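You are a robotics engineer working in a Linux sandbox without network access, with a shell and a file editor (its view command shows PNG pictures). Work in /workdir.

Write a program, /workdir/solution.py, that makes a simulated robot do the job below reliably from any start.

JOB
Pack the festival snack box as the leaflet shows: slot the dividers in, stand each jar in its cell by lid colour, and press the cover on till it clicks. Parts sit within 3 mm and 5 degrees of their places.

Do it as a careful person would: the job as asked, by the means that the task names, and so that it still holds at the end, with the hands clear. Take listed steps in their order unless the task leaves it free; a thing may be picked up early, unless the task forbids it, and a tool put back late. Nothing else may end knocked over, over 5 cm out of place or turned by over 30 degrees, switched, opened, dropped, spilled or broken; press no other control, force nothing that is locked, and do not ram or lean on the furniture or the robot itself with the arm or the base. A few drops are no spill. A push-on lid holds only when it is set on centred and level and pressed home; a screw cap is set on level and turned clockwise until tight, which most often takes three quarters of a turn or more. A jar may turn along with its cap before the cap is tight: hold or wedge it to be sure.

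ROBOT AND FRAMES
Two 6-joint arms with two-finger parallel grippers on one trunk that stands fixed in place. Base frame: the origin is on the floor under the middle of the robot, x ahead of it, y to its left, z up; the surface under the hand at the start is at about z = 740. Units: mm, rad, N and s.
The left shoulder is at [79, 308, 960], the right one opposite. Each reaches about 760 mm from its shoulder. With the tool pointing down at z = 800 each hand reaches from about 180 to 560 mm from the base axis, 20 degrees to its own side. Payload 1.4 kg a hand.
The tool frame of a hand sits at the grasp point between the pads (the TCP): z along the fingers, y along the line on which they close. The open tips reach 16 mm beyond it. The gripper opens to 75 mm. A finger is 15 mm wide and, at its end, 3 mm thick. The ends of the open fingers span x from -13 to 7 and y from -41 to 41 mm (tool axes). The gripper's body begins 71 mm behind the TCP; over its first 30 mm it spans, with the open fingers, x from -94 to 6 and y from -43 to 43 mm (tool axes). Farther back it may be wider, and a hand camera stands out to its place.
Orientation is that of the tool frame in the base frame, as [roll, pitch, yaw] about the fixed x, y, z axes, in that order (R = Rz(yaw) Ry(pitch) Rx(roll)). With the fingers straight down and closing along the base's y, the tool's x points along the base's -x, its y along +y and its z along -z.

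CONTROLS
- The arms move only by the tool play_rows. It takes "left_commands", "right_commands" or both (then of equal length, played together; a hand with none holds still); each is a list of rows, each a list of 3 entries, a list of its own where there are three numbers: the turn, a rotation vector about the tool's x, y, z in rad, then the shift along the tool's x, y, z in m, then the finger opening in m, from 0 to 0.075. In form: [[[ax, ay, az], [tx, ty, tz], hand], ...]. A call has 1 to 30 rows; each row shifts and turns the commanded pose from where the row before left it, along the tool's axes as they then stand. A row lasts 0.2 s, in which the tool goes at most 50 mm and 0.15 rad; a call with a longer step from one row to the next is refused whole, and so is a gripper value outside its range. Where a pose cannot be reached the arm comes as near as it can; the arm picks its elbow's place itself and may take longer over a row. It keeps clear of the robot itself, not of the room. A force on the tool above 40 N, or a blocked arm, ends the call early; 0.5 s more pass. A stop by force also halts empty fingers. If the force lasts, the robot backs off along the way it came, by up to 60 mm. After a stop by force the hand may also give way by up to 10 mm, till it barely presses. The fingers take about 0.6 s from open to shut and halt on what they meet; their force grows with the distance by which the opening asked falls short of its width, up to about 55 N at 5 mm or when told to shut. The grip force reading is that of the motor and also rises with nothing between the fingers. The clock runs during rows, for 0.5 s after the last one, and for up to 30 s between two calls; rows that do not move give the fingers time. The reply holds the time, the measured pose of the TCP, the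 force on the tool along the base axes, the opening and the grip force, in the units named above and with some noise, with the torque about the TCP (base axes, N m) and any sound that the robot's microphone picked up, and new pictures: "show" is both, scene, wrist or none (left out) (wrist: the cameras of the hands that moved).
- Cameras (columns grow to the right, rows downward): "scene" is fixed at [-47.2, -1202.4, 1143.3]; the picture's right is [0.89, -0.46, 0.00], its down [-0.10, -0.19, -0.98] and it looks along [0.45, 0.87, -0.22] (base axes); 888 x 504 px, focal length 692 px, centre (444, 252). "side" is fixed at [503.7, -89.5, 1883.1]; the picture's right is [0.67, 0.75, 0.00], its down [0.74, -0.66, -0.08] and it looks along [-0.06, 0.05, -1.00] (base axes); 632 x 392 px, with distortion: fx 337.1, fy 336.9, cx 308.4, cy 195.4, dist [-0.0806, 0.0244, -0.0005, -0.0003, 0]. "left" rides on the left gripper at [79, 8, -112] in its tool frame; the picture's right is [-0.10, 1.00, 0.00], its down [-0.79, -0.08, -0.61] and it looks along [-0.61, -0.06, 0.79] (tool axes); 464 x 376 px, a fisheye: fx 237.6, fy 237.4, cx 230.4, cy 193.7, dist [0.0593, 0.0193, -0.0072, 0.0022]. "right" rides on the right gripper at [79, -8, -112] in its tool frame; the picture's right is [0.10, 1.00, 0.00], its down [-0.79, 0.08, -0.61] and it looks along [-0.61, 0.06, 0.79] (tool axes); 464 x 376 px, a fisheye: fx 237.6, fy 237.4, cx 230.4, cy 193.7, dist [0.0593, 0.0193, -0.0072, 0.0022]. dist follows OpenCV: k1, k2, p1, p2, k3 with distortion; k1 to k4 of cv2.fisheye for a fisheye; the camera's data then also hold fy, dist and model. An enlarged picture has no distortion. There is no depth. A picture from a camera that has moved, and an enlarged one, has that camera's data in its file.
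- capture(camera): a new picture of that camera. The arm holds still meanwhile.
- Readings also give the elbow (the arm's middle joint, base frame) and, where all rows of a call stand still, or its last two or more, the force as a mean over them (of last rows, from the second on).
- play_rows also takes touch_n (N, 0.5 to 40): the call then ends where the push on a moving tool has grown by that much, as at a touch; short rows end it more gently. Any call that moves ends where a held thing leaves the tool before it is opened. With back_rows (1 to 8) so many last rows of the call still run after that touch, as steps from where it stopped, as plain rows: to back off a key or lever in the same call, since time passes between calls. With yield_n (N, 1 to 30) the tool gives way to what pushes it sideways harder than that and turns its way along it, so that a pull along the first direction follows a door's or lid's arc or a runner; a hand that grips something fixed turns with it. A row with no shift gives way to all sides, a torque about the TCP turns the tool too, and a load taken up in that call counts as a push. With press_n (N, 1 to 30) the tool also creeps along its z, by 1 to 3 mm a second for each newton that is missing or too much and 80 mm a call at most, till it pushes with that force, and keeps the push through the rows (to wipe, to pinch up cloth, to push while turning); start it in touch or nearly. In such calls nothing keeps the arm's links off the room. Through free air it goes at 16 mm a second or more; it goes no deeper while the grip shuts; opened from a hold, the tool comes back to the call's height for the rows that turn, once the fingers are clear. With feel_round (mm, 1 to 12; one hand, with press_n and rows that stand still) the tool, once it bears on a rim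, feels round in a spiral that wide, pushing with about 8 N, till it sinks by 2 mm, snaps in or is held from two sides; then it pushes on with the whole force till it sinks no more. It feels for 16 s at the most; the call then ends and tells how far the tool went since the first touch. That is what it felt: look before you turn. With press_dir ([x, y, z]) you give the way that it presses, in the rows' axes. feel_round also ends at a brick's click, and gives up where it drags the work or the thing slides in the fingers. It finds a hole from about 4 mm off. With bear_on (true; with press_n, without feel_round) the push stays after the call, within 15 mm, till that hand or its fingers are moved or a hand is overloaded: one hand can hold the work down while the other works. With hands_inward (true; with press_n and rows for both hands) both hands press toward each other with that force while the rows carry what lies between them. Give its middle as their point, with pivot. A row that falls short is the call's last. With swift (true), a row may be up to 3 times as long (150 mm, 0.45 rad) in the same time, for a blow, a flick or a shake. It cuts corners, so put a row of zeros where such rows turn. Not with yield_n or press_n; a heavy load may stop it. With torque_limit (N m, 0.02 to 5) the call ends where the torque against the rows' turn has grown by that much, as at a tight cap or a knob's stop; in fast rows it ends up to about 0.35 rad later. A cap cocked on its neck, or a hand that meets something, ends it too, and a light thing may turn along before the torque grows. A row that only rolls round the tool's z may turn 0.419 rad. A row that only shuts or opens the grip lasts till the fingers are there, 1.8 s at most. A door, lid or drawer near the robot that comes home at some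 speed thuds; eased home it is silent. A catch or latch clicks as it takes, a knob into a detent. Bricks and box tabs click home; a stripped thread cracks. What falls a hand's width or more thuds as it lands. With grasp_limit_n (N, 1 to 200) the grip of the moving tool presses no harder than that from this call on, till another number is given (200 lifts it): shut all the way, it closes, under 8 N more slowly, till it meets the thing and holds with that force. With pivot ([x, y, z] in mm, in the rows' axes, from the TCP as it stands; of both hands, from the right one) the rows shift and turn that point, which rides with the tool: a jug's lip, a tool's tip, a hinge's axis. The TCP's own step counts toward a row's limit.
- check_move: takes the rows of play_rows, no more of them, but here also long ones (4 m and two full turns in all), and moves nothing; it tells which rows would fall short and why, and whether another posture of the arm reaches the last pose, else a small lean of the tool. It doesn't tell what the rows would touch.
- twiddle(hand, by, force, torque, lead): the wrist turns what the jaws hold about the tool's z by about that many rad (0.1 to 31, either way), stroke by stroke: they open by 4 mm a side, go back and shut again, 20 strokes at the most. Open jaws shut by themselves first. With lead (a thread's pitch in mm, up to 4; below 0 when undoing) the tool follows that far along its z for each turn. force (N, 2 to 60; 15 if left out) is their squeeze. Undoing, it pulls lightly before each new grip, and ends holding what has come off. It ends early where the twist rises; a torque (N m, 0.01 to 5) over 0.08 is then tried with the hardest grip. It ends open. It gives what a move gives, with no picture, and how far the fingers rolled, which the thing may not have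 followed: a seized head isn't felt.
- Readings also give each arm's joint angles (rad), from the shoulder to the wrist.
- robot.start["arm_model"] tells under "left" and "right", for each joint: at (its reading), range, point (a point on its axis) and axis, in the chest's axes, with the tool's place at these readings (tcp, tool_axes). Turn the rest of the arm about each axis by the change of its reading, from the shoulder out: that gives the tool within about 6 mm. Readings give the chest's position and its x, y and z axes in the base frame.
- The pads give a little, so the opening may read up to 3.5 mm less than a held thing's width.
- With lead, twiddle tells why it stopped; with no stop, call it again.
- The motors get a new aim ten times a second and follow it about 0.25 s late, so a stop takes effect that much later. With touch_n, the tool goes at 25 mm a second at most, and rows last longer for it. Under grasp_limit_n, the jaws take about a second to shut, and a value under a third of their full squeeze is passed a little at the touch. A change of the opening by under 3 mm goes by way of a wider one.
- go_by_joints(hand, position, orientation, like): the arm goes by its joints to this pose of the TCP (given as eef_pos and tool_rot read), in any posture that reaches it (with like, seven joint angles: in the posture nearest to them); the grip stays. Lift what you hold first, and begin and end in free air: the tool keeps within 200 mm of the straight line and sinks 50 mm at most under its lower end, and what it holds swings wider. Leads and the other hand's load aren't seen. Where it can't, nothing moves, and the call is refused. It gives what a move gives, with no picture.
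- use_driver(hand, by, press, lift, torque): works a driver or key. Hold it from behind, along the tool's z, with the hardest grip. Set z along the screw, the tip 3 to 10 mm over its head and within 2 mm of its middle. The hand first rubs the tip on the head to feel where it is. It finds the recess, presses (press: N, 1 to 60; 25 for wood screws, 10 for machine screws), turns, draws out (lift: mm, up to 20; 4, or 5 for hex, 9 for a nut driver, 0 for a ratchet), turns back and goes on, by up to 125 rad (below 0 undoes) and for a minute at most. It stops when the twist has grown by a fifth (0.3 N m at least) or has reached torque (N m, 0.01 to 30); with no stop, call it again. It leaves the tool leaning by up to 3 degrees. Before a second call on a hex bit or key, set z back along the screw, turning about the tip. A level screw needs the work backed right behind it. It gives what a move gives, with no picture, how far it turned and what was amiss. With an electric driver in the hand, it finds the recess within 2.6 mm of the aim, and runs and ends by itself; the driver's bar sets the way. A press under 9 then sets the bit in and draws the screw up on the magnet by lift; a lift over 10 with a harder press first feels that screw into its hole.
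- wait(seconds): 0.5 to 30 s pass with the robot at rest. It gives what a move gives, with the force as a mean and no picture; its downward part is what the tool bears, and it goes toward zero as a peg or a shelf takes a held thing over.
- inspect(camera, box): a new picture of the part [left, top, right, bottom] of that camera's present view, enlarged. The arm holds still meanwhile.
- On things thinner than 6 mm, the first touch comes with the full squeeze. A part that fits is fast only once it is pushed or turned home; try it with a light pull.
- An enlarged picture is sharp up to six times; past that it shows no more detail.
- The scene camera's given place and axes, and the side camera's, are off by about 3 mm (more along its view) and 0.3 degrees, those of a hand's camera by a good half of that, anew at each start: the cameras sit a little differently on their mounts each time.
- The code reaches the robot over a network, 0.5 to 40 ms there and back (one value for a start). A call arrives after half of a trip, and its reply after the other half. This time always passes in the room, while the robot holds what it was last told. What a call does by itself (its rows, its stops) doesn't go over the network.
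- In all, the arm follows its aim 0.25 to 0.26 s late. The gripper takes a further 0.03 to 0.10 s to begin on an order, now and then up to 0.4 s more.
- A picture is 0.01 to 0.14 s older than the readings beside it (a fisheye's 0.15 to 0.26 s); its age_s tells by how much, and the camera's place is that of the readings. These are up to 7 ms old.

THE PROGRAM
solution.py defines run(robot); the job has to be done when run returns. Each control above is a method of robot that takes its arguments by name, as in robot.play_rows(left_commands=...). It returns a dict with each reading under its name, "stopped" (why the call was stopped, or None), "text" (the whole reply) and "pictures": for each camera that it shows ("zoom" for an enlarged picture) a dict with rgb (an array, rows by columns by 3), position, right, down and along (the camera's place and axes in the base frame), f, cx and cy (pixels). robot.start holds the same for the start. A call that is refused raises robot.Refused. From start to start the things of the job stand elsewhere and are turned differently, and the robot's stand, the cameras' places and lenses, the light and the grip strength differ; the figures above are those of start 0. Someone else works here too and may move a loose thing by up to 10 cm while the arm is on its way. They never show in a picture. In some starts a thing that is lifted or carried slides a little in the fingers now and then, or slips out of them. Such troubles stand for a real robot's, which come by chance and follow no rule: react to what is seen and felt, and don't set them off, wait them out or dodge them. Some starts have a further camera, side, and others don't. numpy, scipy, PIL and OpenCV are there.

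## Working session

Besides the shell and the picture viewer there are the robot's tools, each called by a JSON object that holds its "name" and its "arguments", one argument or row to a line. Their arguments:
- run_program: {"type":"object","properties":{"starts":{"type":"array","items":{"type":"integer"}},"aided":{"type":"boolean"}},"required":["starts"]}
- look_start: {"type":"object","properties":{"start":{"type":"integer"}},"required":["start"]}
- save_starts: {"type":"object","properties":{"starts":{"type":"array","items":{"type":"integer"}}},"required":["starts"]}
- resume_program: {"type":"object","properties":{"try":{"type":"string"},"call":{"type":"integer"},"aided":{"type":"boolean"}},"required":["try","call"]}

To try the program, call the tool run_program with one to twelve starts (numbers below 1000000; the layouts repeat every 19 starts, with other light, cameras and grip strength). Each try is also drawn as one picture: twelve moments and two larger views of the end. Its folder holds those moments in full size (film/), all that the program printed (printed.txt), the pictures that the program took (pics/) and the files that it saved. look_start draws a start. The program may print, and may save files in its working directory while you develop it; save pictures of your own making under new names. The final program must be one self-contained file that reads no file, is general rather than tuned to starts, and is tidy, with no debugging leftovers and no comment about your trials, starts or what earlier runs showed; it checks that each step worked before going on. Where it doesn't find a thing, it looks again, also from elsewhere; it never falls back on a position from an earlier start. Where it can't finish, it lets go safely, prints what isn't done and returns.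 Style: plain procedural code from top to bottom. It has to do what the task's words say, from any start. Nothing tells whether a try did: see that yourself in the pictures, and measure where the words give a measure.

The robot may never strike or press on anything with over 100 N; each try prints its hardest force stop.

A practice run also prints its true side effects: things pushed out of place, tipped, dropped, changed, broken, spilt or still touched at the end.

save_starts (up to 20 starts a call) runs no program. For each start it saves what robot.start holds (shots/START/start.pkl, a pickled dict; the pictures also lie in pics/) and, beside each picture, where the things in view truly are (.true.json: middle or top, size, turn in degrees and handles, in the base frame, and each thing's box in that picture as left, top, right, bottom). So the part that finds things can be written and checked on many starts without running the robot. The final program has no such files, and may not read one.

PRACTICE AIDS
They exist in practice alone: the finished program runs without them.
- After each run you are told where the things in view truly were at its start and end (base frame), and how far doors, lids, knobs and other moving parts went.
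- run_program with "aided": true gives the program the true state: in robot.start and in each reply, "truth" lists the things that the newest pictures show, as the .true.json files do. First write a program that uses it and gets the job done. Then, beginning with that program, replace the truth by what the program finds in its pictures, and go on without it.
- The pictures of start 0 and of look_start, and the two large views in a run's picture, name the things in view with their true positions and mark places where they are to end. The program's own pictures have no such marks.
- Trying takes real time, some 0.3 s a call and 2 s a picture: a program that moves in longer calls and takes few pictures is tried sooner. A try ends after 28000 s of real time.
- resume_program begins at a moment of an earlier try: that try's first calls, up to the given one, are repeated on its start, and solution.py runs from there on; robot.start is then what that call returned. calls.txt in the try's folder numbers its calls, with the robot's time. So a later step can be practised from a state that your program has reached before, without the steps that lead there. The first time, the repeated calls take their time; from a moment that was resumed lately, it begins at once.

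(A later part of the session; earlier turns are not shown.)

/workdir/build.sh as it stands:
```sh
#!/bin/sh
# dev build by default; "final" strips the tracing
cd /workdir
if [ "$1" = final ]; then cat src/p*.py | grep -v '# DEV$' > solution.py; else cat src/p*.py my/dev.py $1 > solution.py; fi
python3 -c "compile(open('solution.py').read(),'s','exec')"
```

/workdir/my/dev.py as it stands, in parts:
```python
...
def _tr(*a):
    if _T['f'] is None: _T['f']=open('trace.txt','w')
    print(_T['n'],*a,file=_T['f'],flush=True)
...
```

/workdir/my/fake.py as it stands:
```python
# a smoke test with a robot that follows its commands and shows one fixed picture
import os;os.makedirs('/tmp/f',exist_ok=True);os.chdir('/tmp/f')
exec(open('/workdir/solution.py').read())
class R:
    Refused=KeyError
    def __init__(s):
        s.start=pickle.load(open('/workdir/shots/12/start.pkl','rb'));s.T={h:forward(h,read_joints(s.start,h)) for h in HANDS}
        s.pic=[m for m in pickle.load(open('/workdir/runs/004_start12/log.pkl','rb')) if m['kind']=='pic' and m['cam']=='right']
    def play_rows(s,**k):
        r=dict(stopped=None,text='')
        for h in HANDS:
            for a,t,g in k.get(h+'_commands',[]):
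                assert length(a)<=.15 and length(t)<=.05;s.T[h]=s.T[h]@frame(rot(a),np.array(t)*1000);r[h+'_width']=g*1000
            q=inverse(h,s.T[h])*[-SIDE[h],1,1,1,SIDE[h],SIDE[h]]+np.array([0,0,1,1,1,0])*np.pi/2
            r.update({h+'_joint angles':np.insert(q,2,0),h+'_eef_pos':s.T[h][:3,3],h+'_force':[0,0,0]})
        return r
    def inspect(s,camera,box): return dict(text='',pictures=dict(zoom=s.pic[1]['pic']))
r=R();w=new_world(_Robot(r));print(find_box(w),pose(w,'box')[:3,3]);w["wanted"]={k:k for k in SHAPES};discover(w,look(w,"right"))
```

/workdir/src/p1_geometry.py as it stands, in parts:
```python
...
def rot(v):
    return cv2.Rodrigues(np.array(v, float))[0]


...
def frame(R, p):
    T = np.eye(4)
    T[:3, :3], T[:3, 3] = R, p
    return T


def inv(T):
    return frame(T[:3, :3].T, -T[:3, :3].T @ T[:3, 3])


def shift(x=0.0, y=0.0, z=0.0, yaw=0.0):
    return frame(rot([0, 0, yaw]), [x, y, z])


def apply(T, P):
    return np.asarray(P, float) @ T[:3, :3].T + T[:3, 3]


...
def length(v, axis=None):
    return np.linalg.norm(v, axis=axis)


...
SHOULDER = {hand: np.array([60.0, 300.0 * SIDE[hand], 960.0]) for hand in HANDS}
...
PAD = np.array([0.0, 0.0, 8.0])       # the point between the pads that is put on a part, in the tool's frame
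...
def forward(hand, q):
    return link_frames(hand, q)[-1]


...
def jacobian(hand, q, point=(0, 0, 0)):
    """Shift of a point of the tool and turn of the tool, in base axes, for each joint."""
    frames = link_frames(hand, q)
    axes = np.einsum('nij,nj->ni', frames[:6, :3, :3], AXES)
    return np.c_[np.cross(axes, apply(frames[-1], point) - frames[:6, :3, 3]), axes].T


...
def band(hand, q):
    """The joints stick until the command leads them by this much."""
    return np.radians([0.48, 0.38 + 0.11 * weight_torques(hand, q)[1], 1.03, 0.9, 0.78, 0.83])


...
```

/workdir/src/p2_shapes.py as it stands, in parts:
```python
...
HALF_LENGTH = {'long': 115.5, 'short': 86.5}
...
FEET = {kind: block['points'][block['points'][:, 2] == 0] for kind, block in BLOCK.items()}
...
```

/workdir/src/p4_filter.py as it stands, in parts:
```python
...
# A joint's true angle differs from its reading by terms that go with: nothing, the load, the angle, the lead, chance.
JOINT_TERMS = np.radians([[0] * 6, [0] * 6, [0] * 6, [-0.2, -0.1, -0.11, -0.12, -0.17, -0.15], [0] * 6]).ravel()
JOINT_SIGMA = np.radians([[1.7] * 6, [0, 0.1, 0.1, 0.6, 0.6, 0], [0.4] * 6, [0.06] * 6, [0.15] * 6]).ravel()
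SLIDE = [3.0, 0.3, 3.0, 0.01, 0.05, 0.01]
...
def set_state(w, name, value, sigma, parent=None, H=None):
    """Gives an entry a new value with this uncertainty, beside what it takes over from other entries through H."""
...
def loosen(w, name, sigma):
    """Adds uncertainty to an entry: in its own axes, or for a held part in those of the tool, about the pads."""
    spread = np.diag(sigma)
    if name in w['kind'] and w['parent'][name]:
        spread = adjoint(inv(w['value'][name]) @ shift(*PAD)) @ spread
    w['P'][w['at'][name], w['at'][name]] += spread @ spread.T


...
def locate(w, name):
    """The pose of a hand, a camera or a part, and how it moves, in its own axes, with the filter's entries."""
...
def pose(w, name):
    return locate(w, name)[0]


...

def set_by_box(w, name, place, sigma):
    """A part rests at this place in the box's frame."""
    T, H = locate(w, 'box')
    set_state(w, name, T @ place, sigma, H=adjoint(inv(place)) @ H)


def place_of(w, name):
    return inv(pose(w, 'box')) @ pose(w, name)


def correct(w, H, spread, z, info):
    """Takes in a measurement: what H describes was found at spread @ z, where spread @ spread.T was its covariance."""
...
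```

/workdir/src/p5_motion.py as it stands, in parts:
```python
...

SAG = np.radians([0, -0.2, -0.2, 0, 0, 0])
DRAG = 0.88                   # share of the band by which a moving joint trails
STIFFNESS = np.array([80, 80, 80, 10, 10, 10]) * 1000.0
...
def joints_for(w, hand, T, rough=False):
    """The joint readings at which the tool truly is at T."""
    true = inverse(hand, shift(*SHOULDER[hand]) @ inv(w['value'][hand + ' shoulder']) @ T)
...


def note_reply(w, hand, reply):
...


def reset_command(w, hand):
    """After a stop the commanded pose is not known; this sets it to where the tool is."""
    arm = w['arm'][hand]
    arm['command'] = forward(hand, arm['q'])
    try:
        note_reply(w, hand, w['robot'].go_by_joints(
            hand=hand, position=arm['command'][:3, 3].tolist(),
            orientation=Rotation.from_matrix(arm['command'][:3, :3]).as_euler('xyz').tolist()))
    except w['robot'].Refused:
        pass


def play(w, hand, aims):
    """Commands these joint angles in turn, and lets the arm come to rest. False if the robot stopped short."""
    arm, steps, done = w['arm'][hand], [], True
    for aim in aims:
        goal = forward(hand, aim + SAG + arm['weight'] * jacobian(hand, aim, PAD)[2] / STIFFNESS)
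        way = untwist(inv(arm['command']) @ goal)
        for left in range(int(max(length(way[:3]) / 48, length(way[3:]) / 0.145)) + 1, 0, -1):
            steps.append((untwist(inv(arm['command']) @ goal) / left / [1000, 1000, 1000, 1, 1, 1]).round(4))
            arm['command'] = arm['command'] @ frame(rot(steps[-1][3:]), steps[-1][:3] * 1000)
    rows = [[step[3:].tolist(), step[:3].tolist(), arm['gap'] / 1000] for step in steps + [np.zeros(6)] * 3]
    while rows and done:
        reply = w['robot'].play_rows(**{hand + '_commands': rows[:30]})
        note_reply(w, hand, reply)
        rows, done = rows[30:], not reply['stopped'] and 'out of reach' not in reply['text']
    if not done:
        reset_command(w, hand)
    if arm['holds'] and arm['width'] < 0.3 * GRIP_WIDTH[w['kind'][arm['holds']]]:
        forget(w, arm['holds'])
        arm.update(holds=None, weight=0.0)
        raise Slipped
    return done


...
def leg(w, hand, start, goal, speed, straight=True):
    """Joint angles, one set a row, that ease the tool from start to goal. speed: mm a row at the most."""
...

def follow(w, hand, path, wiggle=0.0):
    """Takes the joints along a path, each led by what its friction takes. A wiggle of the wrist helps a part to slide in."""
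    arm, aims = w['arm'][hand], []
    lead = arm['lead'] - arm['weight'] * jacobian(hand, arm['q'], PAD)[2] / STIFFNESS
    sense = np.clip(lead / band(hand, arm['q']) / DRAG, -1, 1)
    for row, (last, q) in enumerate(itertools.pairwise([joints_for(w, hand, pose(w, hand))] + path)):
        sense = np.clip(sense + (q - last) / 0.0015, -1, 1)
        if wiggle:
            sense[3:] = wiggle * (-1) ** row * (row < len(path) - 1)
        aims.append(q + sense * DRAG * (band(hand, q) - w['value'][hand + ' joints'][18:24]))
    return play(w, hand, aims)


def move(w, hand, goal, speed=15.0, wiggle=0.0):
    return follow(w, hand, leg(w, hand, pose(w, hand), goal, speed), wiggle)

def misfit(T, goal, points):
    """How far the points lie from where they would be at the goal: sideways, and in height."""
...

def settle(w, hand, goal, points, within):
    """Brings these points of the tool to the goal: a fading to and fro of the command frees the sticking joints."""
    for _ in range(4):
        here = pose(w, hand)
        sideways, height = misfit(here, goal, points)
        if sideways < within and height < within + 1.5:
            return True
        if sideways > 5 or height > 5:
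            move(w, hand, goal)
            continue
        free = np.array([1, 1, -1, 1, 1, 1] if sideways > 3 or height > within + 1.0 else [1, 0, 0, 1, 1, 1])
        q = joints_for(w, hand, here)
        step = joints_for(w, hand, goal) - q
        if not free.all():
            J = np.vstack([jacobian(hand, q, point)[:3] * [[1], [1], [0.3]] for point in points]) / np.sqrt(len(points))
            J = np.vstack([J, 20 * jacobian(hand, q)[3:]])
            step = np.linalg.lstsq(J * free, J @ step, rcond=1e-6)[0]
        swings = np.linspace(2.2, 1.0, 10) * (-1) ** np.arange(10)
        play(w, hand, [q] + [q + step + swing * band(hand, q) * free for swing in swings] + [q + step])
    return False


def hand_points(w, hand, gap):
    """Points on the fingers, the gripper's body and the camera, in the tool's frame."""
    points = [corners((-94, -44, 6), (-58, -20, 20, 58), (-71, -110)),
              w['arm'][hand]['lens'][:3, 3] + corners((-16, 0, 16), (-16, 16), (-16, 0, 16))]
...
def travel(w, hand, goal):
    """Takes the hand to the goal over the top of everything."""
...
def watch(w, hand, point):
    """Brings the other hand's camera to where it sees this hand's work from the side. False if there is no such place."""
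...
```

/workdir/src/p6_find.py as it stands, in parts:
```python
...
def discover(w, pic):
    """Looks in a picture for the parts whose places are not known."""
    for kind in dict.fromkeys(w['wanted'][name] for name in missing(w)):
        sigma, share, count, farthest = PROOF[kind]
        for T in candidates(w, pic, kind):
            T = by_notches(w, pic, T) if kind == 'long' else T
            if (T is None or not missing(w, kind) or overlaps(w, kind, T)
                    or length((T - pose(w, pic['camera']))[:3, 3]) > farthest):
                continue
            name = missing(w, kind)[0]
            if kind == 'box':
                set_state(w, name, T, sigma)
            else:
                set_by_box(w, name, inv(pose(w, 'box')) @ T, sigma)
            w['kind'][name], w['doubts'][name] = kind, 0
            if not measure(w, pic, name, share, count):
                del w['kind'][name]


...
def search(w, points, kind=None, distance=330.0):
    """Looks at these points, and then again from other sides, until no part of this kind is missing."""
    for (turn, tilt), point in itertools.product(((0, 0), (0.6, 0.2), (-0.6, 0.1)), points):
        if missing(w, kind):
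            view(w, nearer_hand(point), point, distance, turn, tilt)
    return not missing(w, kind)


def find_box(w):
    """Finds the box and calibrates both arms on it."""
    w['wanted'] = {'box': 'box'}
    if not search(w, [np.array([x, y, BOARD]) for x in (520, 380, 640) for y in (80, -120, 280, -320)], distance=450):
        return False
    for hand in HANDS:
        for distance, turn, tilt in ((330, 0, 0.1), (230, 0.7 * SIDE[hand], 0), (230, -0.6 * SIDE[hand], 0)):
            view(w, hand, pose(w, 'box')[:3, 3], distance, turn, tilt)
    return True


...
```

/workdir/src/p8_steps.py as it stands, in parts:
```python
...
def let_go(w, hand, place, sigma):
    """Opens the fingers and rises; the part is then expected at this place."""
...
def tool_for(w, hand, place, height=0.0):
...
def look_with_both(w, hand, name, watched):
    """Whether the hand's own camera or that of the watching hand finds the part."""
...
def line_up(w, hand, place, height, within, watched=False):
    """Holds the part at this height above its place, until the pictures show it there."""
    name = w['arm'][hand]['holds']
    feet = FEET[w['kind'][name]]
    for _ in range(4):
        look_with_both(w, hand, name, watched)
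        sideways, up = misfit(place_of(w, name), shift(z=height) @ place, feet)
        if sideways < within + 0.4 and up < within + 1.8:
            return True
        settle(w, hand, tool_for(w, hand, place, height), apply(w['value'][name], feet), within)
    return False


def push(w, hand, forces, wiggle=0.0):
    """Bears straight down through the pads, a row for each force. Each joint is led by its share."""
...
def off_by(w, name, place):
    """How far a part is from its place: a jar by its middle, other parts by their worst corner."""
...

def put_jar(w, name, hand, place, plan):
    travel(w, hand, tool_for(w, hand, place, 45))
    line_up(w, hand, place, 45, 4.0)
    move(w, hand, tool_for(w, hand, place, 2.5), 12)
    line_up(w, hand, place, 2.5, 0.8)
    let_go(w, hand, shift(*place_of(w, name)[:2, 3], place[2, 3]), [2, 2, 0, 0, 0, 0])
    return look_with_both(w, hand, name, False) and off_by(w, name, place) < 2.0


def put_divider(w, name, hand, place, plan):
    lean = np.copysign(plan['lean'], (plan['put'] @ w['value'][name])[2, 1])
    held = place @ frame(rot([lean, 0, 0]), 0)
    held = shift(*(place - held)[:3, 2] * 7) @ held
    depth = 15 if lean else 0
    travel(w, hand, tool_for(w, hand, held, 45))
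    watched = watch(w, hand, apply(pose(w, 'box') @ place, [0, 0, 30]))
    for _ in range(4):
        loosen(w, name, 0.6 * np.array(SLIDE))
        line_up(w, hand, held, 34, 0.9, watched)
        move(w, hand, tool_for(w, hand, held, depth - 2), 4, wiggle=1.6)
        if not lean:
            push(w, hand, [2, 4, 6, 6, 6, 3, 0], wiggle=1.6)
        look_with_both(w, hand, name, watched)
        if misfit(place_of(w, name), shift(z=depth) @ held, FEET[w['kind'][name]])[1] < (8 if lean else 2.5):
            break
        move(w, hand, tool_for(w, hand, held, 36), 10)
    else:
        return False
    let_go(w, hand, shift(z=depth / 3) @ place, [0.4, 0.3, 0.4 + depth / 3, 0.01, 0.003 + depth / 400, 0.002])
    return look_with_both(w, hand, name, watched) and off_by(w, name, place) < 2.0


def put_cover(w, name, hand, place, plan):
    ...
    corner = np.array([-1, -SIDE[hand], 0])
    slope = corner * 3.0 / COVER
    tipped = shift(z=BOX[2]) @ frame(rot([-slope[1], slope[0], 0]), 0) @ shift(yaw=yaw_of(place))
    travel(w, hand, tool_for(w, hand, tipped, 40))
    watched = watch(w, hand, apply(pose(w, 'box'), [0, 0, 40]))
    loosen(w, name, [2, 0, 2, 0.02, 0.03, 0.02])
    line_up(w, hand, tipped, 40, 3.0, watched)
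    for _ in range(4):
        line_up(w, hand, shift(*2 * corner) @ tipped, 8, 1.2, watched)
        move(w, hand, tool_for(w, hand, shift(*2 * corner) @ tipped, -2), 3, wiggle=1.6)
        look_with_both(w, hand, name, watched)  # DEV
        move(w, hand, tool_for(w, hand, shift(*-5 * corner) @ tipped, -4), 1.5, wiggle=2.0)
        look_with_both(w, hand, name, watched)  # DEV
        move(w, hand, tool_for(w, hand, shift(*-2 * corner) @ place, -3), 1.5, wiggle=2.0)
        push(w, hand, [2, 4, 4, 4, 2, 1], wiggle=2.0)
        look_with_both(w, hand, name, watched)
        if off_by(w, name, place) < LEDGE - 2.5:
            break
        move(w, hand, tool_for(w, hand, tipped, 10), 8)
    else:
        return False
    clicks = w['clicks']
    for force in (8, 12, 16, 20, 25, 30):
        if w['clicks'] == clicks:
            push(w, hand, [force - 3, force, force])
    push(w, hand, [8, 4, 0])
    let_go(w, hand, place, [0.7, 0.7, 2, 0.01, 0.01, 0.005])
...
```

View /workdir/my/a.png

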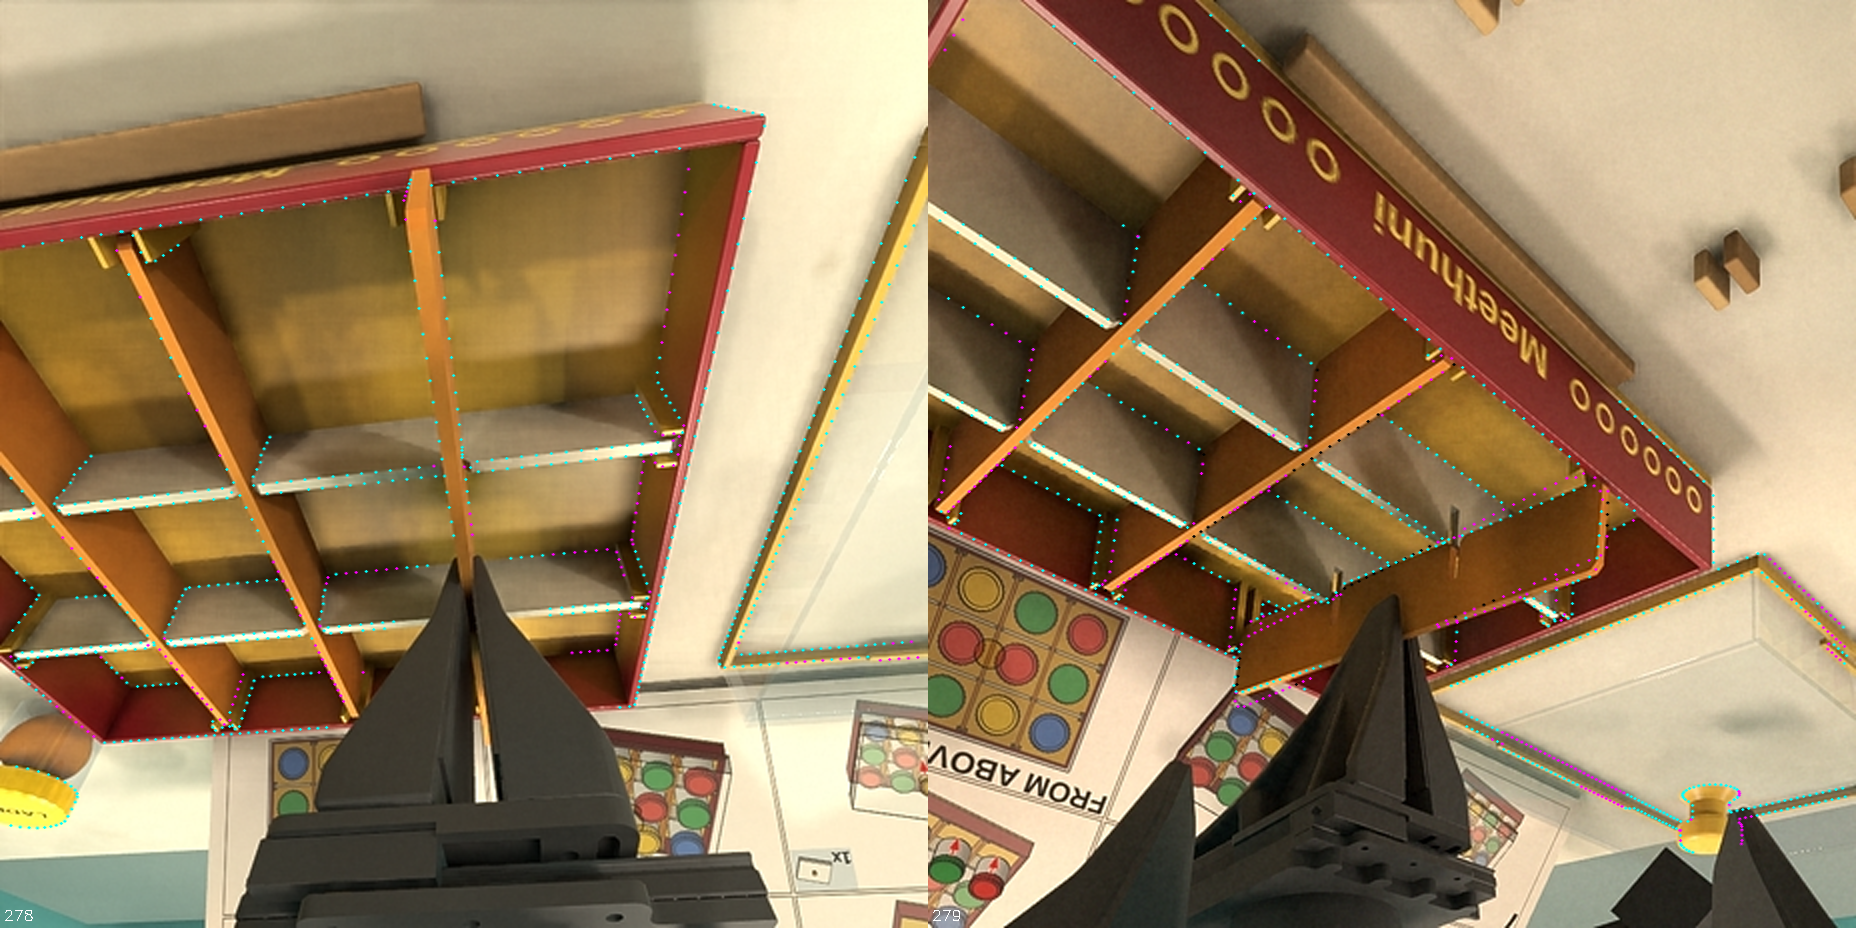

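```bash
cd /workdir && python3 - <<'E'
import re
def sub(p,a,b,c=1):
    s=open(p).read();assert s.count(a)>=1,(p,a);open(p,'w').write(s.replace(a,b))
def subf(p,name,new):
    s=open(p).read();m=re.search(r'^def '+name+r'\(.*?(?=^\S)',s+'\nX',re.S|re.M)
    m=re.compile(r'^def '+name+r'\(.*?\n(?=\n\n|\Z)',re.S|re.M).search(s);assert m,name
    open(p,'w').write(s[:m.start()]+new.lstrip('\n')+s[m.end():] if new else s[:m.start()]+s[m.end()+2:])
open('my/ed.py','w').write('''import re,glob
def _file(a):
    fs=[f for f in sorted(glob.glob('/workdir/src/p*.py')) if a in open(f).read()];assert len(fs)==1,(a,fs);return fs[0]
def sub(a,b,p=None):
    p=p or _file(a);s=open(p).read();assert s.count(a)==1,(p,a,s.count(a));open(p,'w').write(s.replace(a,b))
def subf(name,new):
    p=_file('def '+name+'(');s=open(p).read()
    m=re.compile(r'^def '+name+r'\\(.*?\\n(?=\\n\\n|\\Z)',re.S|re.M).search(s);assert m,name
    open(p,'w').write(s[:m.start()]+new.lstrip('\\n')+s[m.end():] if new else s[:m.start()]+s[m.end()+2:])
''')
E
python3 - <<'E'
exec(open('/workdir/my/ed.py').read())
sub("SAG = np.radians([0, -0.2, -0.2, 0, 0, 0])","SAG = np.radians([0, -0.25, -0.05, -0.17, 0, 0])")
sub("[-0.2, -0.1, -0.11, -0.12, -0.17, -0.15]","[-0.21, -0.12, -0.08, -0.1, -0.16, -0.1]")
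sub("""    if not done:
        reset_command(w, hand)
""","""    if not done:
        reset_commands(w)
""")
subf('reset_command','''
def reset_commands(w):
    """After a stop the commanded poses are not known; this sets them to where the tools are."""
    for hand, arm in w['arm'].items():
        arm['command'] = forward(hand, arm['q'])
        try:
            note_reply(w, hand, w['robot'].go_by_joints(
                hand=hand, position=arm['command'][:3, 3].tolist(),
                orientation=Rotation.from_matrix(arm['command'][:3, :3]).as_euler('xyz').tolist()))
        except w['robot'].Refused:
            pass
''')
subf('follow','''
def follow(w, hand, path, wiggle=0.0):
    """Takes the joints along a path, each led by what its friction takes. A wiggle of the wrist helps a part to slide in."""
    arm, aims = w['arm'][hand], []
    lead = arm['lead'] - arm['weight'] * jacobian(hand, arm['q'], PAD)[2] / STIFFNESS
    sense = np.clip(lead / band(hand, arm['q']) / DRAG, -1, 1)
    wiggle = np.broadcast_to(wiggle, len(path))
    for row, (last, q) in enumerate(itertools.pairwise([joints_for(w, hand, pose(w, hand))] + path)):
        sense = np.clip(sense + (q - last) / 0.0015, -1, 1)
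        if wiggle[row]:
            sense[3:] = np.minimum(wiggle[row], [9, 9, 1.4]) * (-1) ** ((row + np.arange(3)) // 2) * (row < len(path) - 1)
        aims.append(q + sense * DRAG * (band(hand, q) - w['value'][hand + ' joints'][18:24]))
    return play(w, hand, aims)
''')
subf('settle','''
def settle(w, hand, goal, points, within):
    """Brings these points of the tool to the goal. A fading to and fro of the command frees the wrist from its friction."""
    bias = np.zeros(6)
    for _ in range(5):
        here = pose(w, hand)
        sideways, height = misfit(here, goal, points)
        if sideways < within and height < 3.5:
            return True
        if sideways > 6 or height > 3.5:
            move(w, hand, goal, 3)
            continue
        q = joints_for(w, hand, here)
        J = np.vstack([jacobian(hand, q, point)[:3] * [[1], [1], [0.2]] for point in points]) / np.sqrt(len(points))
        J = np.vstack([J, 20 * jacobian(hand, q)[3:]])
        miss = J @ (joints_for(w, hand, goal) - q)
        free = np.array([1, 0, 0, 1, 1, 1])
        for least in ([2, 0, 0, 0, 0, 0], 0.3, 0):
            step = np.linalg.lstsq(J * free, miss, rcond=1e-6)[0]
            free = free * (np.abs(step) * length(J, 0) >= least)
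        swings = np.r_[np.repeat(np.linspace(1.4, 0.7, 6) * (-1) ** np.arange(6), 2), 0]
        play(w, hand, [q + step + (swing * band(hand, q) - bias) * free for swing in swings])
        bias += 0.4 * (joints_for(w, hand, pose(w, hand)) - q - step) * free
    return False
''')
subf('set_by_box','')
sub("""            if kind == 'box':
                set_state(w, name, T, sigma)
            else:
                set_by_box(w, name, inv(pose(w, 'box')) @ T, sigma)
""","""            set_state(w, name, T, sigma)
""")
sub("set_by_box(w, name, place, sigma)","set_state(w, name, pose(w, 'box') @ place, sigma)")
sub("""distance, turn, tilt)
    return True


def find_parts""","""distance, turn, tilt)
    H = locate(w, 'box')[1]
    correct(w, H, np.linalg.cholesky(H @ w['P'] @ H.T + 1e-10 * np.eye(6)), np.zeros(6), 1e6 * np.eye(6))
    return True


def find_parts""")
sub("Finds the box and calibrates both arms on it.","Finds the box and calibrates both arms on it. From then on its place counts as exact, and all else is told from it.")
sub("up < within + 1.8","up < 4")
E
cat > my/x7.py <<'E'

def legs(w,hand,poses,speed):
    return [q for a,b in itertools.pairwise([pose(w,hand)]+poses) for q in leg(w,hand,a,b,speed)]
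_rng=np.random.default_rng(0)
def put_divider(w,name,hand,place,plan):
    kind=w['kind'][name];feet=FEET[kind]
    travel(w,hand,tool_for(w,hand,place,45))
    watched=watch(w,hand,apply(pose(w,'box')@place,[0,0,30]))
    s=np.sign(apply(inv(pose(w,'box')@place),SHOULDER[hand])[0])
    tipped=place@frame(rot([0,s*4/HALF_LENGTH[kind],0]),[-2.5*s,0,0])
    for k in range(20):
        v='ABCD'[k%4]
        loosen(w,name,0.6*np.array(SLIDE))
        look_with_both(w,hand,name,watched)
        settle(w,hand,tool_for(w,hand,tipped if v=='D' else place,42),apply(w['value'][name],feet),1.2)
        pre=(inv(place)@place_of(w,name))[:3,3]
        if v=='D':
            path=legs(w,hand,[tool_for(w,hand,tipped,27),tool_for(w,hand,tipped@shift(8*s),25),tool_for(w,hand,place@shift(8*s),18)],5)
            follow(w,hand,path,np.where(np.arange(len(path))<7,0,1.5))
        else:
            path=legs(w,hand,[tool_for(w,hand,place,18)],5)
            if v=='C': follow(w,hand,path+path[-1:]*16,np.r_[np.zeros(len(path)),np.linspace(5,1.5,16)])
            else: follow(w,hand,path,1.3*(v=='B'))
        d=(inv(place)@place_of(w,name))[:3,3];ok=d[2]<24
        _tr('TRIAL',kind,hand[0],v,ok,'pre',pre*[s,1,1],'post',d*[s,1,1],w['arm'][hand]['force'])
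        if ok and k>=11: break
        move(w,hand,tool_for(w,hand,tipped if v=='C' else place,42),8)
    move(w,hand,tool_for(w,hand,place,-2),5,1.5)
    push(w,hand,[2,4,6,6,3,0])
    look_with_both(w,hand,name,watched)
    let_go(w,hand,place,[.4,.3,.4,.01,.003,.002])
    return True
_pack=pack
def pack(w,kind,place): return kind not in HALF_LENGTH or _pack(w,kind,place)
E
./build.sh my/x7.py && python3 my/fake.py
```

```text
True [518.9  47.8 752. ]
```

{"name": "run_program", "arguments": {
  "starts": [12,8],
  "aided": true
}}

```text
start 12: the program ran to its end; ended at 968 s after 420 calls; force stops 0; side effects: none; picture: runs/016_start12/film.png
truly, at the start (base frame, mm): long divider middle [342.0, 50.0, 766.0], turned -90.0 degrees; long divider middle [380.0, 50.0, 766.0], turned -90.0 degrees; short divider middle [332.0, 330.0, 766.0], turned -90.0 degrees; short divider middle [367.0, 330.0, 766.0], turned -90.0 degrees; short divider middle [402.0, 330.0, 766.0], turned -90.0 degrees; boondi jar middle [462.0, -275.0, 778.0], turned -90.0 degrees; laddu jar middle [631.0, -121.0, 778.0], turned -120.0 degrees; murukku jar middle [382.0, -191.0, 778.0], turned 62.0 degrees; chegodi jar middle [624.0, -291.0, 778.0], turned 38.0 degrees; murukku jar middle [462.0, -125.0, 778.0], turned -90.0 degrees; chegodi jar middle [327.0, -353.0, 778.0], turned 101.0 degrees; chegodi jar middle [594.0, -192.0, 778.0], turned 22.0 degrees; murukku jar middle [473.0, -339.0, 778.0], turned 82.0 degrees; chegodi jar middle [372.0, -125.0, 778.0], turned -90.0 degrees; murukku jar middle [598.0, -370.0, 778.0], turned 159.0 degrees; laddu jar middle [404.0, -300.0, 778.0], turned -96.0 degrees
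truly, at the end (base frame, mm): long divider middle [545.0, 50.0, 770.0], turned -90.0 degrees; long divider middle [487.0, 50.0, 770.0], turned -90.0 degrees; short divider middle [516.0, -8.0, 770.0], turned 180.0 degrees; short divider middle [516.0, 50.0, 770.0], turned 180.0 degrees; short divider middle [516.0, 108.0, 770.0], turned 180.0 degrees; boondi jar middle [462.0, -275.0, 778.0], turned -90.0 degrees; laddu jar middle [631.0, -121.0, 778.0], turned -120.0 degrees; murukku jar middle [382.0, -191.0, 778.0], turned 62.0 degrees; chegodi jar middle [624.0, -291.0, 778.0], turned 38.0 degrees; murukku jar middle [462.0, -125.0, 778.0], turned -90.0 degrees; chegodi jar middle [327.0, -353.0, 778.0], turned 101.0 degrees; chegodi jar middle [594.0, -192.0, 778.0], turned 22.0 degrees; murukku jar middle [473.0, -339.0, 778.0], turned 82.0 degrees; chegodi jar middle [372.0, -125.0, 778.0], turned -90.0 degrees; murukku jar middle [598.0, -370.0, 778.0], turned 159.0 degrees; laddu jar middle [404.0, -300.0, 778.0], turned -96.0 degrees

start 8: the program ran to its end; ended at 1346 s after 472 calls; force stops 0; side effects: none; picture: runs/016_start8/film.png
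truly, at the start (base frame, mm): long divider middle [292.0, 50.0, 766.0], turned -90.0 degrees; long divider middle [330.0, 50.0, 766.0], turned -90.0 degrees; short divider middle [282.0, 330.0, 766.0], turned -90.0 degrees; short divider middle [317.0, 330.0, 766.0], turned -90.0 degrees; short divider middle [352.0, 330.0, 766.0], turned -90.0 degrees; boondi jar middle [412.0, -275.0, 778.0], turned -90.0 degrees; laddu jar middle [535.0, -124.0, 778.0], turned 39.0 degrees; murukku jar middle [322.0, -200.0, 778.0], turned -90.0 degrees; chegodi jar middle [515.0, -289.0, 778.0], turned -163.0 degrees; murukku jar middle [412.0, -125.0, 778.0], turned -90.0 degrees; chegodi jar middle [298.0, -369.0, 778.0], turned -105.0 degrees; chegodi jar middle [485.0, -214.0, 778.0], turned -5.0 degrees; murukku jar middle [383.0, -344.0, 778.0], turned -98.0 degrees; chegodi jar middle [322.0, -125.0, 778.0], turned -90.0 degrees; murukku jar middle [534.0, -383.0, 778.0], turned -90.0 degrees; laddu jar middle [276.0, -287.0, 778.0], turned 65.0 degrees
truly, at the end (base frame, mm): long divider middle [495.0, 51.0, 770.0], turned -90.0 degrees; long divider middle [353.0, 46.0, 753.0], turned -90.0 degrees; short divider middle [466.0, -7.0, 770.0], turned -180.0 degrees; short divider middle [466.0, 51.0, 770.0], turned -180.0 degrees; short divider middle [466.0, 109.0, 770.0], turned -180.0 degrees; boondi jar middle [412.0, -275.0, 778.0], turned -90.0 degrees; laddu jar middle [535.0, -124.0, 778.0], turned 39.0 degrees; murukku jar middle [322.0, -200.0, 778.0], turned -90.0 degrees; chegodi jar middle [515.0, -289.0, 778.0], turned -163.0 degrees; murukku jar middle [412.0, -125.0, 778.0], turned -90.0 degrees; chegodi jar middle [298.0, -369.0, 778.0], turned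 -105.0 degrees; chegodi jar middle [485.0, -214.0, 778.0], turned -5.0 degrees; murukku jar middle [383.0, -344.0, 778.0], turned -98.0 degrees; chegodi jar middle [322.0, -125.0, 778.0], turned -90.0 degrees; murukku jar middle [534.0, -383.0, 778.0], turned -90.0 degrees; laddu jar middle [276.0, -287.0, 778.0], turned 65.0 degrees
failed long
```

```bash
cd /workdir; for s in 12 8; do grep 'TRIAL\|STOP\|END\|TAKE\|FORGET' runs/016_start$s/trace.txt | cut -c1-150 | sed 's/TRIAL //'; done
```

```text
34 == TAKE long 0 left [339.  73. 780.] tilt 29 heading -90 t 96.5
45 long l A True pre [-0.1 -0.3 44.3] post [-0.4 -0.4 18.3] [-1.2  0.5  0.4]
49 long l B True pre [ 0.3 -0.7 40.3] post [ 0.5 -0.2 17.4] [ 0.9 -0.7  0.9]
57 long l C True pre [-0.   0.4 40.1] post [-0.9 -0.6  5.6] [ 3.9 -0.9  0.5]
63 long l D True pre [-1.5 -0.2 40. ] post [-1.3 -1.5 21. ] [-4.9  1.9 -0.2]
68 long l A True pre [-0.2  0.4 42.3] post [-0.8 -0.9 12.5] [ 1.9 -1.1  1.5]
72 long l B False pre [-0.   0.7 41. ] post [ 1.1 -0.4 25.7] [ 2.5 -1.8  7.4]
78 long l C True pre [ 0.1 -0.2 41.4] post [-0.2 -0.7 10.9] [-0.6  1.6  0.6]
83 long l D True pre [-1.4  0.1 42.2] post [-0.7 -0.6 21.7] [-5.5  0.3 -0.8]
91 long l A True pre [ 0.4 -0.  42.9] post [-0.3 -0.1 21. ] [-0.2  0.1  1.2]
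95 long l B False pre [-1.   0.1 42.1] post [ 1.4 -2.7 28. ] [ 0.4 -0.8  7.1]
99 long l C True pre [ 0.4 -0.3 40.2] post [ 0.1 -0.2 13.3] [-0.7  0.9  0.4]
104 long l D True pre [-2.6  0.8 40.4] post [-0.8 -0.8 20.6] [-5.6  0.5 -1. ]
110 == TAKE long 1 left [376.  70. 780.] tilt 6 heading -90 t 259.3
122 long l A True pre [ 0.5  1.  40.8] post [-0.6 -0.7 20.4] [0.6 0.6 0.3]
126 long l B False pre [ 0.6 -0.5 40.4] post [ 4.  -2.5 28.3] [-0.3  0.   7.2]
131 long l C True pre [-0.5  0.4 40.4] post [-1.8 -1.  12.6] [-0.2  1.   0.2]
135 long l D True pre [-1.9 -0.7 40.2] post [-0.3 -0.3 20.7] [-4.7  2.3 -0.2]
141 long l A True pre [ 0.3 -0.5 42.6] post [ 0.7  0.6 19.3] [-0.7 -0.3  1.9]
145 long l B False pre [-0.3  0.2 42.1] post [ 1.5 -3.8 28. ] [0.1 0.9 8. ]
150 long l C True pre [-1.   0.1 40.8] post [-0.4 -0.9 13.8] [-0.2  0.5  1.6]
154 long l D True pre [-2.4  0.1 40.8] post [-0.2 -0.2 19.5] [-3.2  1.5  0.1]
158 long l A True pre [ 0.7  0.4 43.5] post [-0.5 -0.6 17.8] [-0.1 -0.2  1.9]
167 long l B False pre [ 0.2  0.4 44.9] post [ 1.5 -4.7 28.5] [0.1 0.6 6.5]
171 long l C True pre [-0.4  0.3 44.5] post [-1.1 -2.1 13.1] [-2.8  1.3  0.9]
175 long l D True pre [-2.7  0.9 40.5] post [-0.2 -1.  21.6] [-3.6  2.1  0.2]
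181 == TAKE short 3 left [328. 326. 780.] tilt 23 heading 90 t 413.5
198 short l A True pre [ 0.2  0.4 43.6] post [ 2.7 -0.3 22.8] [ 1.7 -0.9  6.7]
205 short l B True pre [ 0.2  0.3 39.3] post [ 3.  -0.2 24. ] [ 1.7 -1.6  7.2]
210 short l C True pre [ 0.7 -0.2 40.1] post [ 1.8  0.6 11.8] [ 1.2 -0.5  0.8]
214 short l D True pre [-3.2 -0.7 40.1] post [ 1.   0.1 22.5] [-1.9  2.2 -0.3]
218 short l A True pre [-0.  -0.2 40.1] post [ 0.4  0.1 18.2] [-0.6  0.6  0.7]
225 short l B False pre [-0.7 -0.  43.1] post [ 3.8 -2.  27.5] [-0.7  0.4  6.4]
230 short l C True pre [ 0.2 -0.3 39.8] post [ 1.4  0.8 15.8] [0.6 1.  0.8]
236 short l D True pre [-2.  -0.8 40.6] post [ 0.6 -0.  20.1] [-2.3  3.   0.7]
241 short l A True pre [-0.6 -0.6 42.1] post [ 0.8 -0.3 21.1] [0.9 0.8 0.9]
245 short l B True pre [ 1.   0.4 39.9] post [ 1.3 -0.3 18.9] [ 0.4 -0.8  0.6]
251 short l C True pre [-0.1  0.2 39.5] post [ 1.6  1.4 14.8] [ 1.5 -1.   1.3]
257 short l D True pre [-2.7  0.1 40.4] post [ 0.3 -0.3 21.2] [-2.8  1.9  0.6]
263 == TAKE short 2 left [363. 327. 780.] tilt 17 heading 90 t 602.3
278 short l A True pre [ 0.4 -0.  43.4] post [ 1.3  0.6 17.2] [-0.8  0.3  0.5]
284 short l B True pre [ 0.5 -0.3 44.7] post [ 1.1  0.1 21. ] [-0.1  0.5  1.4]
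290 short l C True pre [ 0.8  0.5 39.8] post [ 0.1 -0.5 14.3] [-2.6  0.8  0.7]
296 short l D True pre [-1.9 -0.4 39.1] post [ 0.5  0.1 21.2] [-5.4  2.4 -0.4]
300 short l A True pre [ 0.7 -0.8 42.2] post [ 0.4 -0.3 19.5] [-0.1  0.7  0.2]
306 short l B False pre [ 0.4  0.5 41.6] post [ 4.9 -3.6 27. ] [ 0.2 -0.7  9. ]
312 short l C True pre [ 0.9 -0.3 39.5] post [ 0.2 -0.6 13.5] [-0.7 -0.4  0. ]
319 short l D True pre [-2.   0.6 40.8] post [ 0.7  0.1 18.8] [-4.1  1.8 -0.5]
324 short l A True pre [-0.8  0.5 43.4] post [ 0.1  0.5 19.8] [-0.8  0.1  1.8]
328 short l B True pre [ 0.  -0.6 41.7] post [ 1.1  1.1 18.1] [ 0.6 -0.2  0.4]
334 short l C True pre [ 0.5 -0.1 39.4] post [ 1.1  0.8 14.1] [-0.7  1.2  0.7]
340 short l D True pre [-2.9  0.4 40.1] post [ 0.9  0.2 18.9] [-4.2  1.4 -0.2]
346 == TAKE short 4 left [398. 328. 780.] tilt 11 heading 90 t 795.1
360 short l A True pre [-0.3  0.3 42.3] post [ 1.1  0.1 14.2] [ 0.9 -0.7  0.5]
364 short l B False pre [ 1.   0.  39.6] post [ 3.1 -1.2 27.4] [ 2.5 -1.5  8.1]
369 short l C True pre [-0.2 -0.  40.7] post [ 0.7 -0.2 12.8] [-1.6  0.1  0.2]
373 short l D True pre [-2.3 -0.3 40.3] post [ 0.4  0.5 18.6] [-2.7  1.3 -0.5]
378 short l A True pre [ 1.2 -0.1 43.9] post [ 0.5  0.7 19.4] [ 0.5 -0.2  0.6]
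382 short l B False pre [ 0.   0.5 42.4] post [ 5.  -2.1 27.3] [ 0.5 -0.6  7.1]
386 short l C True pre [-0.8 -0.2 42.4] post [ 0.9  1.4 17.1] [-0.3  1.2  0.8]
391 short l D True pre [-3.  -0.3 39.8] post [ 0.7  0.9 21.1] [-4.5  1.5 -0.4]
395 short l A True pre [ 0.4  0.6 41.7] post [-0.5  0.9 18.5] [-0.2 -0.2  1.3]
399 short l B False pre [ 0.6  0.3 39.9] post [ 4.5 -2.1 27.5] [ 2.7 -1.5  9.9]
406 short l C True pre [ 1.1  0.  40.9] post [ 0.8  0.9 12.9] [ 0.4 -0.2  1. ]
412 short l D True pre [-2.1  0.2 41.8] post [ 0.1  0.9 19.4] [-3.4  1.3 -0.6]
420 END real 1165 cpu 69
52 == TAKE long 1 left [298.  72. 780.] tilt 11 heading -91 t 151.6
63 long l A True pre [ 0.5  0.6 42.3] post [ 0.4  0.5 16.8] [0.2 1.  0.1]
67 long l B True pre [-0.2 -0.4 41.5] post [-1.1  1.6 22.2] [1.1 0.7 4. ]
75 long l C True pre [-0.4  0.7 40.8] post [ 0.5  0.2 14.5] [ 0.7 -0.1  1.6]
82 long l D True pre [-2.4  0.2 40.8] post [-0.2  0.2 20.7] [-5.1  2.1 -0.2]
89 long l A True pre [ 0.9  0.1 43. ] post [-0.2  1.2 18. ] [-0.5  1.4  1.4]
94 long l B True pre [-0.2 -0.6 41.2] post [-0.9  0.8 16.1] [0.4 0.4 0.5]
101 long l C True pre [ 0.1 -0.9 41.4] post [ 0.5  0.2 13.3] [-2.5  0.5  0.1]
109 long l D True pre [-2.2  0.  41.3] post [-0.6  0.5 18.5] [-4.4  3.4  0.2]
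114 long l A False pre [-0.5  0.2 41. ] post [ 0.5  0.4 27.6] [-1.5 -1.1  4.4]
123 long l B False pre [ 0.6  1.  43.8] post [ 5.5  4.9 24.3] [-0.4  0.   6.3]
129 long l C True pre [-0.   0.3 40.9] post [ 0.8 -0.1 14.1] [-0.6 -0.7  1. ]
135 long l D True pre [-2.   0.1 41.2] post [ 0.3  1.2 20.5] [-3.5  2.4  0.1]
141 == TAKE long 0 left [335.  69. 780.] tilt 0 heading -91 t 362.4
148 STOP stopped in row 13 (left hand): the held thing left the tool; the commanded pose is now the measured one
150 FORGET long 0 [399.4  43.2 752. ]
224 == TAKE short 3 left [290. 328. 780.] tilt 17 heading 90 t 597.3
239 short l A False pre [ 0.6  0.4 43.3] post [-0.4  1.5 25.3] [-1.8 -0.7  5.3]
243 short l B False pre [ 0.5 -0.4 41.7] post [ 2.8 -3.3 28.5] [1.9 0.1 7.3]
250 short l C True pre [-0.2  0.7 41.3] post [-1.3 -1.2 15.6] [ 1.  -0.6  0.8]
258 short l D True pre [-1.4  0.2 40.9] post [ 0.8  0.6 19.7] [-3.2  2.6 -0.1]
262 short l A True pre [-0.3  0.2 43. ] post [-0.8 -0.2 20.1] [-0.4  0.7  1.3]
266 short l B True pre [-0.2  0.1 40.6] post [ 0.2 -0.1 18.9] [ 2.  -0.4  2. ]
272 short l C True pre [-0.2  0.4 40.3] post [-0.5 -0.4 14.8] [-1.9  1.4 -0.3]
281 short l D True pre [-1.5 -0.4 40.2] post [ 0.7 -0.1 21. ] [-3.3  3.  -0.4]
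285 short l A True pre [-0.   1.  43.5] post [-1.1 -0.3 18.8] [-0.2 -0.3  0.9]
292 short l B True pre [-0.5 -0.3 39.5] post [ 1.   0.6 18.9] [-1.2  1.1  0.1]
296 short l C True pre [ 0.5 -0.3 41.4] post [-1.1 -0.9 15.6] [-1.5  0.2  1.2]
303 short l D True pre [-2.3  0.8 39.7] post [ 0.6 -0.2 20.1] [-2.2  1.7 -0.2]
309 == TAKE short 4 left [325. 329. 780.] tilt 6 heading 89 t 853.1
322 short l A True pre [ 0.3  0.5 42.1] post [ 0.8  0.3 19.7] [ 0.1 -0.1  1.4]
326 short l B True pre [-0.7 -0.4 41.6] post [ 0.8  0.3 19.2] [ 0.2 -0.6  0.7]
335 short l C True pre [-1.2  0.7 38.9] post [ 1.   0.7 14.3] [-0.5 -0.4  0.4]
341 short l D True pre [-2.5 -0.  39.9] post [ 0.  -0.5 19.5] [-4.   1.9 -0.4]
346 short l A True pre [-0.2  0.6 42.5] post [-0.9 -0.2 19.1] [-1.2 -0.1  1.2]
350 short l B False pre [ 0.  -0.1 40. ] post [ 3.5 -1.9 28. ] [ 4.1 -1.3 10. ]
355 short l C True pre [ 0.2 -0.3 39. ] post [ 1.5  1.1 12.8] [-1.1  0.6  0.5]
361 short l D True pre [-2.7 -0.5 39. ] post [ 0.8  0.3 19.5] [-4.1  0.8  0. ]
367 short l A True pre [ 0.5 -0.4 42.4] post [-0.9 -0.  18.5] [ 0.  -0.1  1. ]
371 short l B False pre [ 0.9  0.  39.5] post [ 3.9 -2.  28.4] [ 1.7 -0.7  6.2]
376 short l C True pre [-0.5  0.9 42.3] post [ 0.6 -1.1 13. ] [-4.3  1.3  1.4]
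383 short l D True pre [-2.6 -0.3 41.5] post [ 0.5  0.3 18.6] [-3.2  1.8  0.7]
389 == TAKE short 2 left [360. 329. 780.] tilt 0 heading 89 t 1087.5
404 short l A True pre [ 0.1 -0.8 42.8] post [ 0.2  0.6 17.7] [ 0.6 -1.1  1.2]
409 short l B False pre [-0.6  0.2 42.5] post [ 3.8 -1.  30.7] [ 4.  -2.2  8.6]
416 short l C True pre [-0.9  0.1 40.1] post [ 1.1  0.2 15.5] [0.3 0.6 0.5]
423 short l D True pre [-2.6  0.3 40.4] post [ 1.  -0.8 18.1] [-3.2  2.1  0.3]
427 short l A True pre [-0.5  0.1 42.9] post [-0.3 -0.1 17.4] [ 0.2 -0.2  0.9]
431 short l B False pre [ 0.7  0.5 40.5] post [ 3.4 -0.7 26.8] [ 0.9 -0.5  5.4]
437 short l C True pre [-0.7  0.6 41.8] post [ 0.  -0.2 16.8] [ 3.6 -1.8 -1. ]
444 short l D True pre [-2.6 -0.2 39.6] post [ 1.  -0.  16.9] [-3.5  1.5  0.1]
450 short l A True pre [ 0.8 -0.5 43.1] post [-0.3  0.3 17.5] [-1.  -0.1  0.8]
454 short l B True pre [-0.   0.1 40.1] post [-0.3 -1.3 19.2] [ 0.4 -0.1  0.7]
458 short l C True pre [-0.3  0.2 39.8] post [ 1.3  0.3 11.5] [-3.8  2.1  0.5]
464 short l D True pre [-2.1  0.1 39.9] post [ 0.5 -0.5 18.1] [-3.1  1.6  0.4]
472 END real 1726 cpu 316
```

```bash
cd /workdir
python3 - <<'E'
exec(open('/workdir/my/ed.py').read())
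sub('''def put_jar(''','''def ease_in(w, hand, goal):
    """Lowers the held part lightly onto its opening; a fading wiggle then finds the way in."""
    path = leg(w, hand, pose(w, hand), goal, 5)
    follow(w, hand, path + path[-1:] * 16, np.r_[np.zeros(len(path)), np.linspace(5, 1.5, 16)])


def put_jar(''')
subf('put_divider','''
def put_divider(w, name, hand, place, plan):
    lean = np.copysign(plan['lean'], (plan['put'] @ w['value'][name])[2, 1])
    held = place @ frame(rot([lean, 0, 0]), 0)
    feet = FEET[w['kind'][name]]
    travel(w, hand, tool_for(w, hand, held, 44))
    watched = watch(w, hand, apply(pose(w, 'box') @ place, [0, 0, 30]))
    for _ in range(6):
        loosen(w, name, 0.6 * np.array(SLIDE))
        line_up(w, hand, held, 42, 1.2, watched)
        ease_in(w, hand, tool_for(w, hand, held, 18))
        if misfit(place_of(w, name), held, feet)[1] < 24:
            break
        move(w, hand, tool_for(w, hand, held, 42), 8)
    else:
        return False
    if not lean:
        move(w, hand, tool_for(w, hand, place, -2), 5, wiggle=1.5)
        push(w, hand, [2, 4, 6, 6, 3, 0])
    let_go(w, hand, place, [0.4, 0.3, 3 if lean else 1, 0.01, 0.01, 0.002])
    return look_with_both(w, hand, name, watched) and off_by(w, name, place) < 2.0
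''')
sub('''        line_up(w, hand, shift(*2 * corner) @ tipped, 8, 1.2, watched)
        move(w, hand, tool_for(w, hand, shift(*2 * corner) @ tipped, -2), 3, wiggle=1.6)
''','''        line_up(w, hand, shift(*2 * corner) @ tipped, 12, 1.2, watched)
        move(w, hand, tool_for(w, hand, shift(*2 * corner) @ tipped, -2), 3)
''')
sub('''        move(w, hand, tool_for(w, hand, shift(*-2 * corner) @ place, -3), 1.5, wiggle=2.0)
        push(w, hand, [2, 4, 4, 4, 2, 1], wiggle=2.0)
''','''        ease_in(w, hand, tool_for(w, hand, shift(*-2 * corner) @ place, -3))
''')
sub("tool_for(w, hand, tipped, 10), 8)","tool_for(w, hand, tipped, 12), 8)")
subf('push','''
def push(w, hand, forces):
    """Bears straight down through the pads, a row for each force. Each joint is led by its share."""
    q = w['arm'][hand]['q']
    return play(w, hand, [q - force * jacobian(hand, q, PAD)[2] / STIFFNESS for force in forces])
''')
sub("line_up(w, hand, place, 2.5, 0.8)","line_up(w, hand, place, 3.5, 0.9)")
sub("tool_for(w, hand, place, 2.5), 12)","tool_for(w, hand, place, 3.5), 8)")
E
./build.sh
```

```text
(no output)
```

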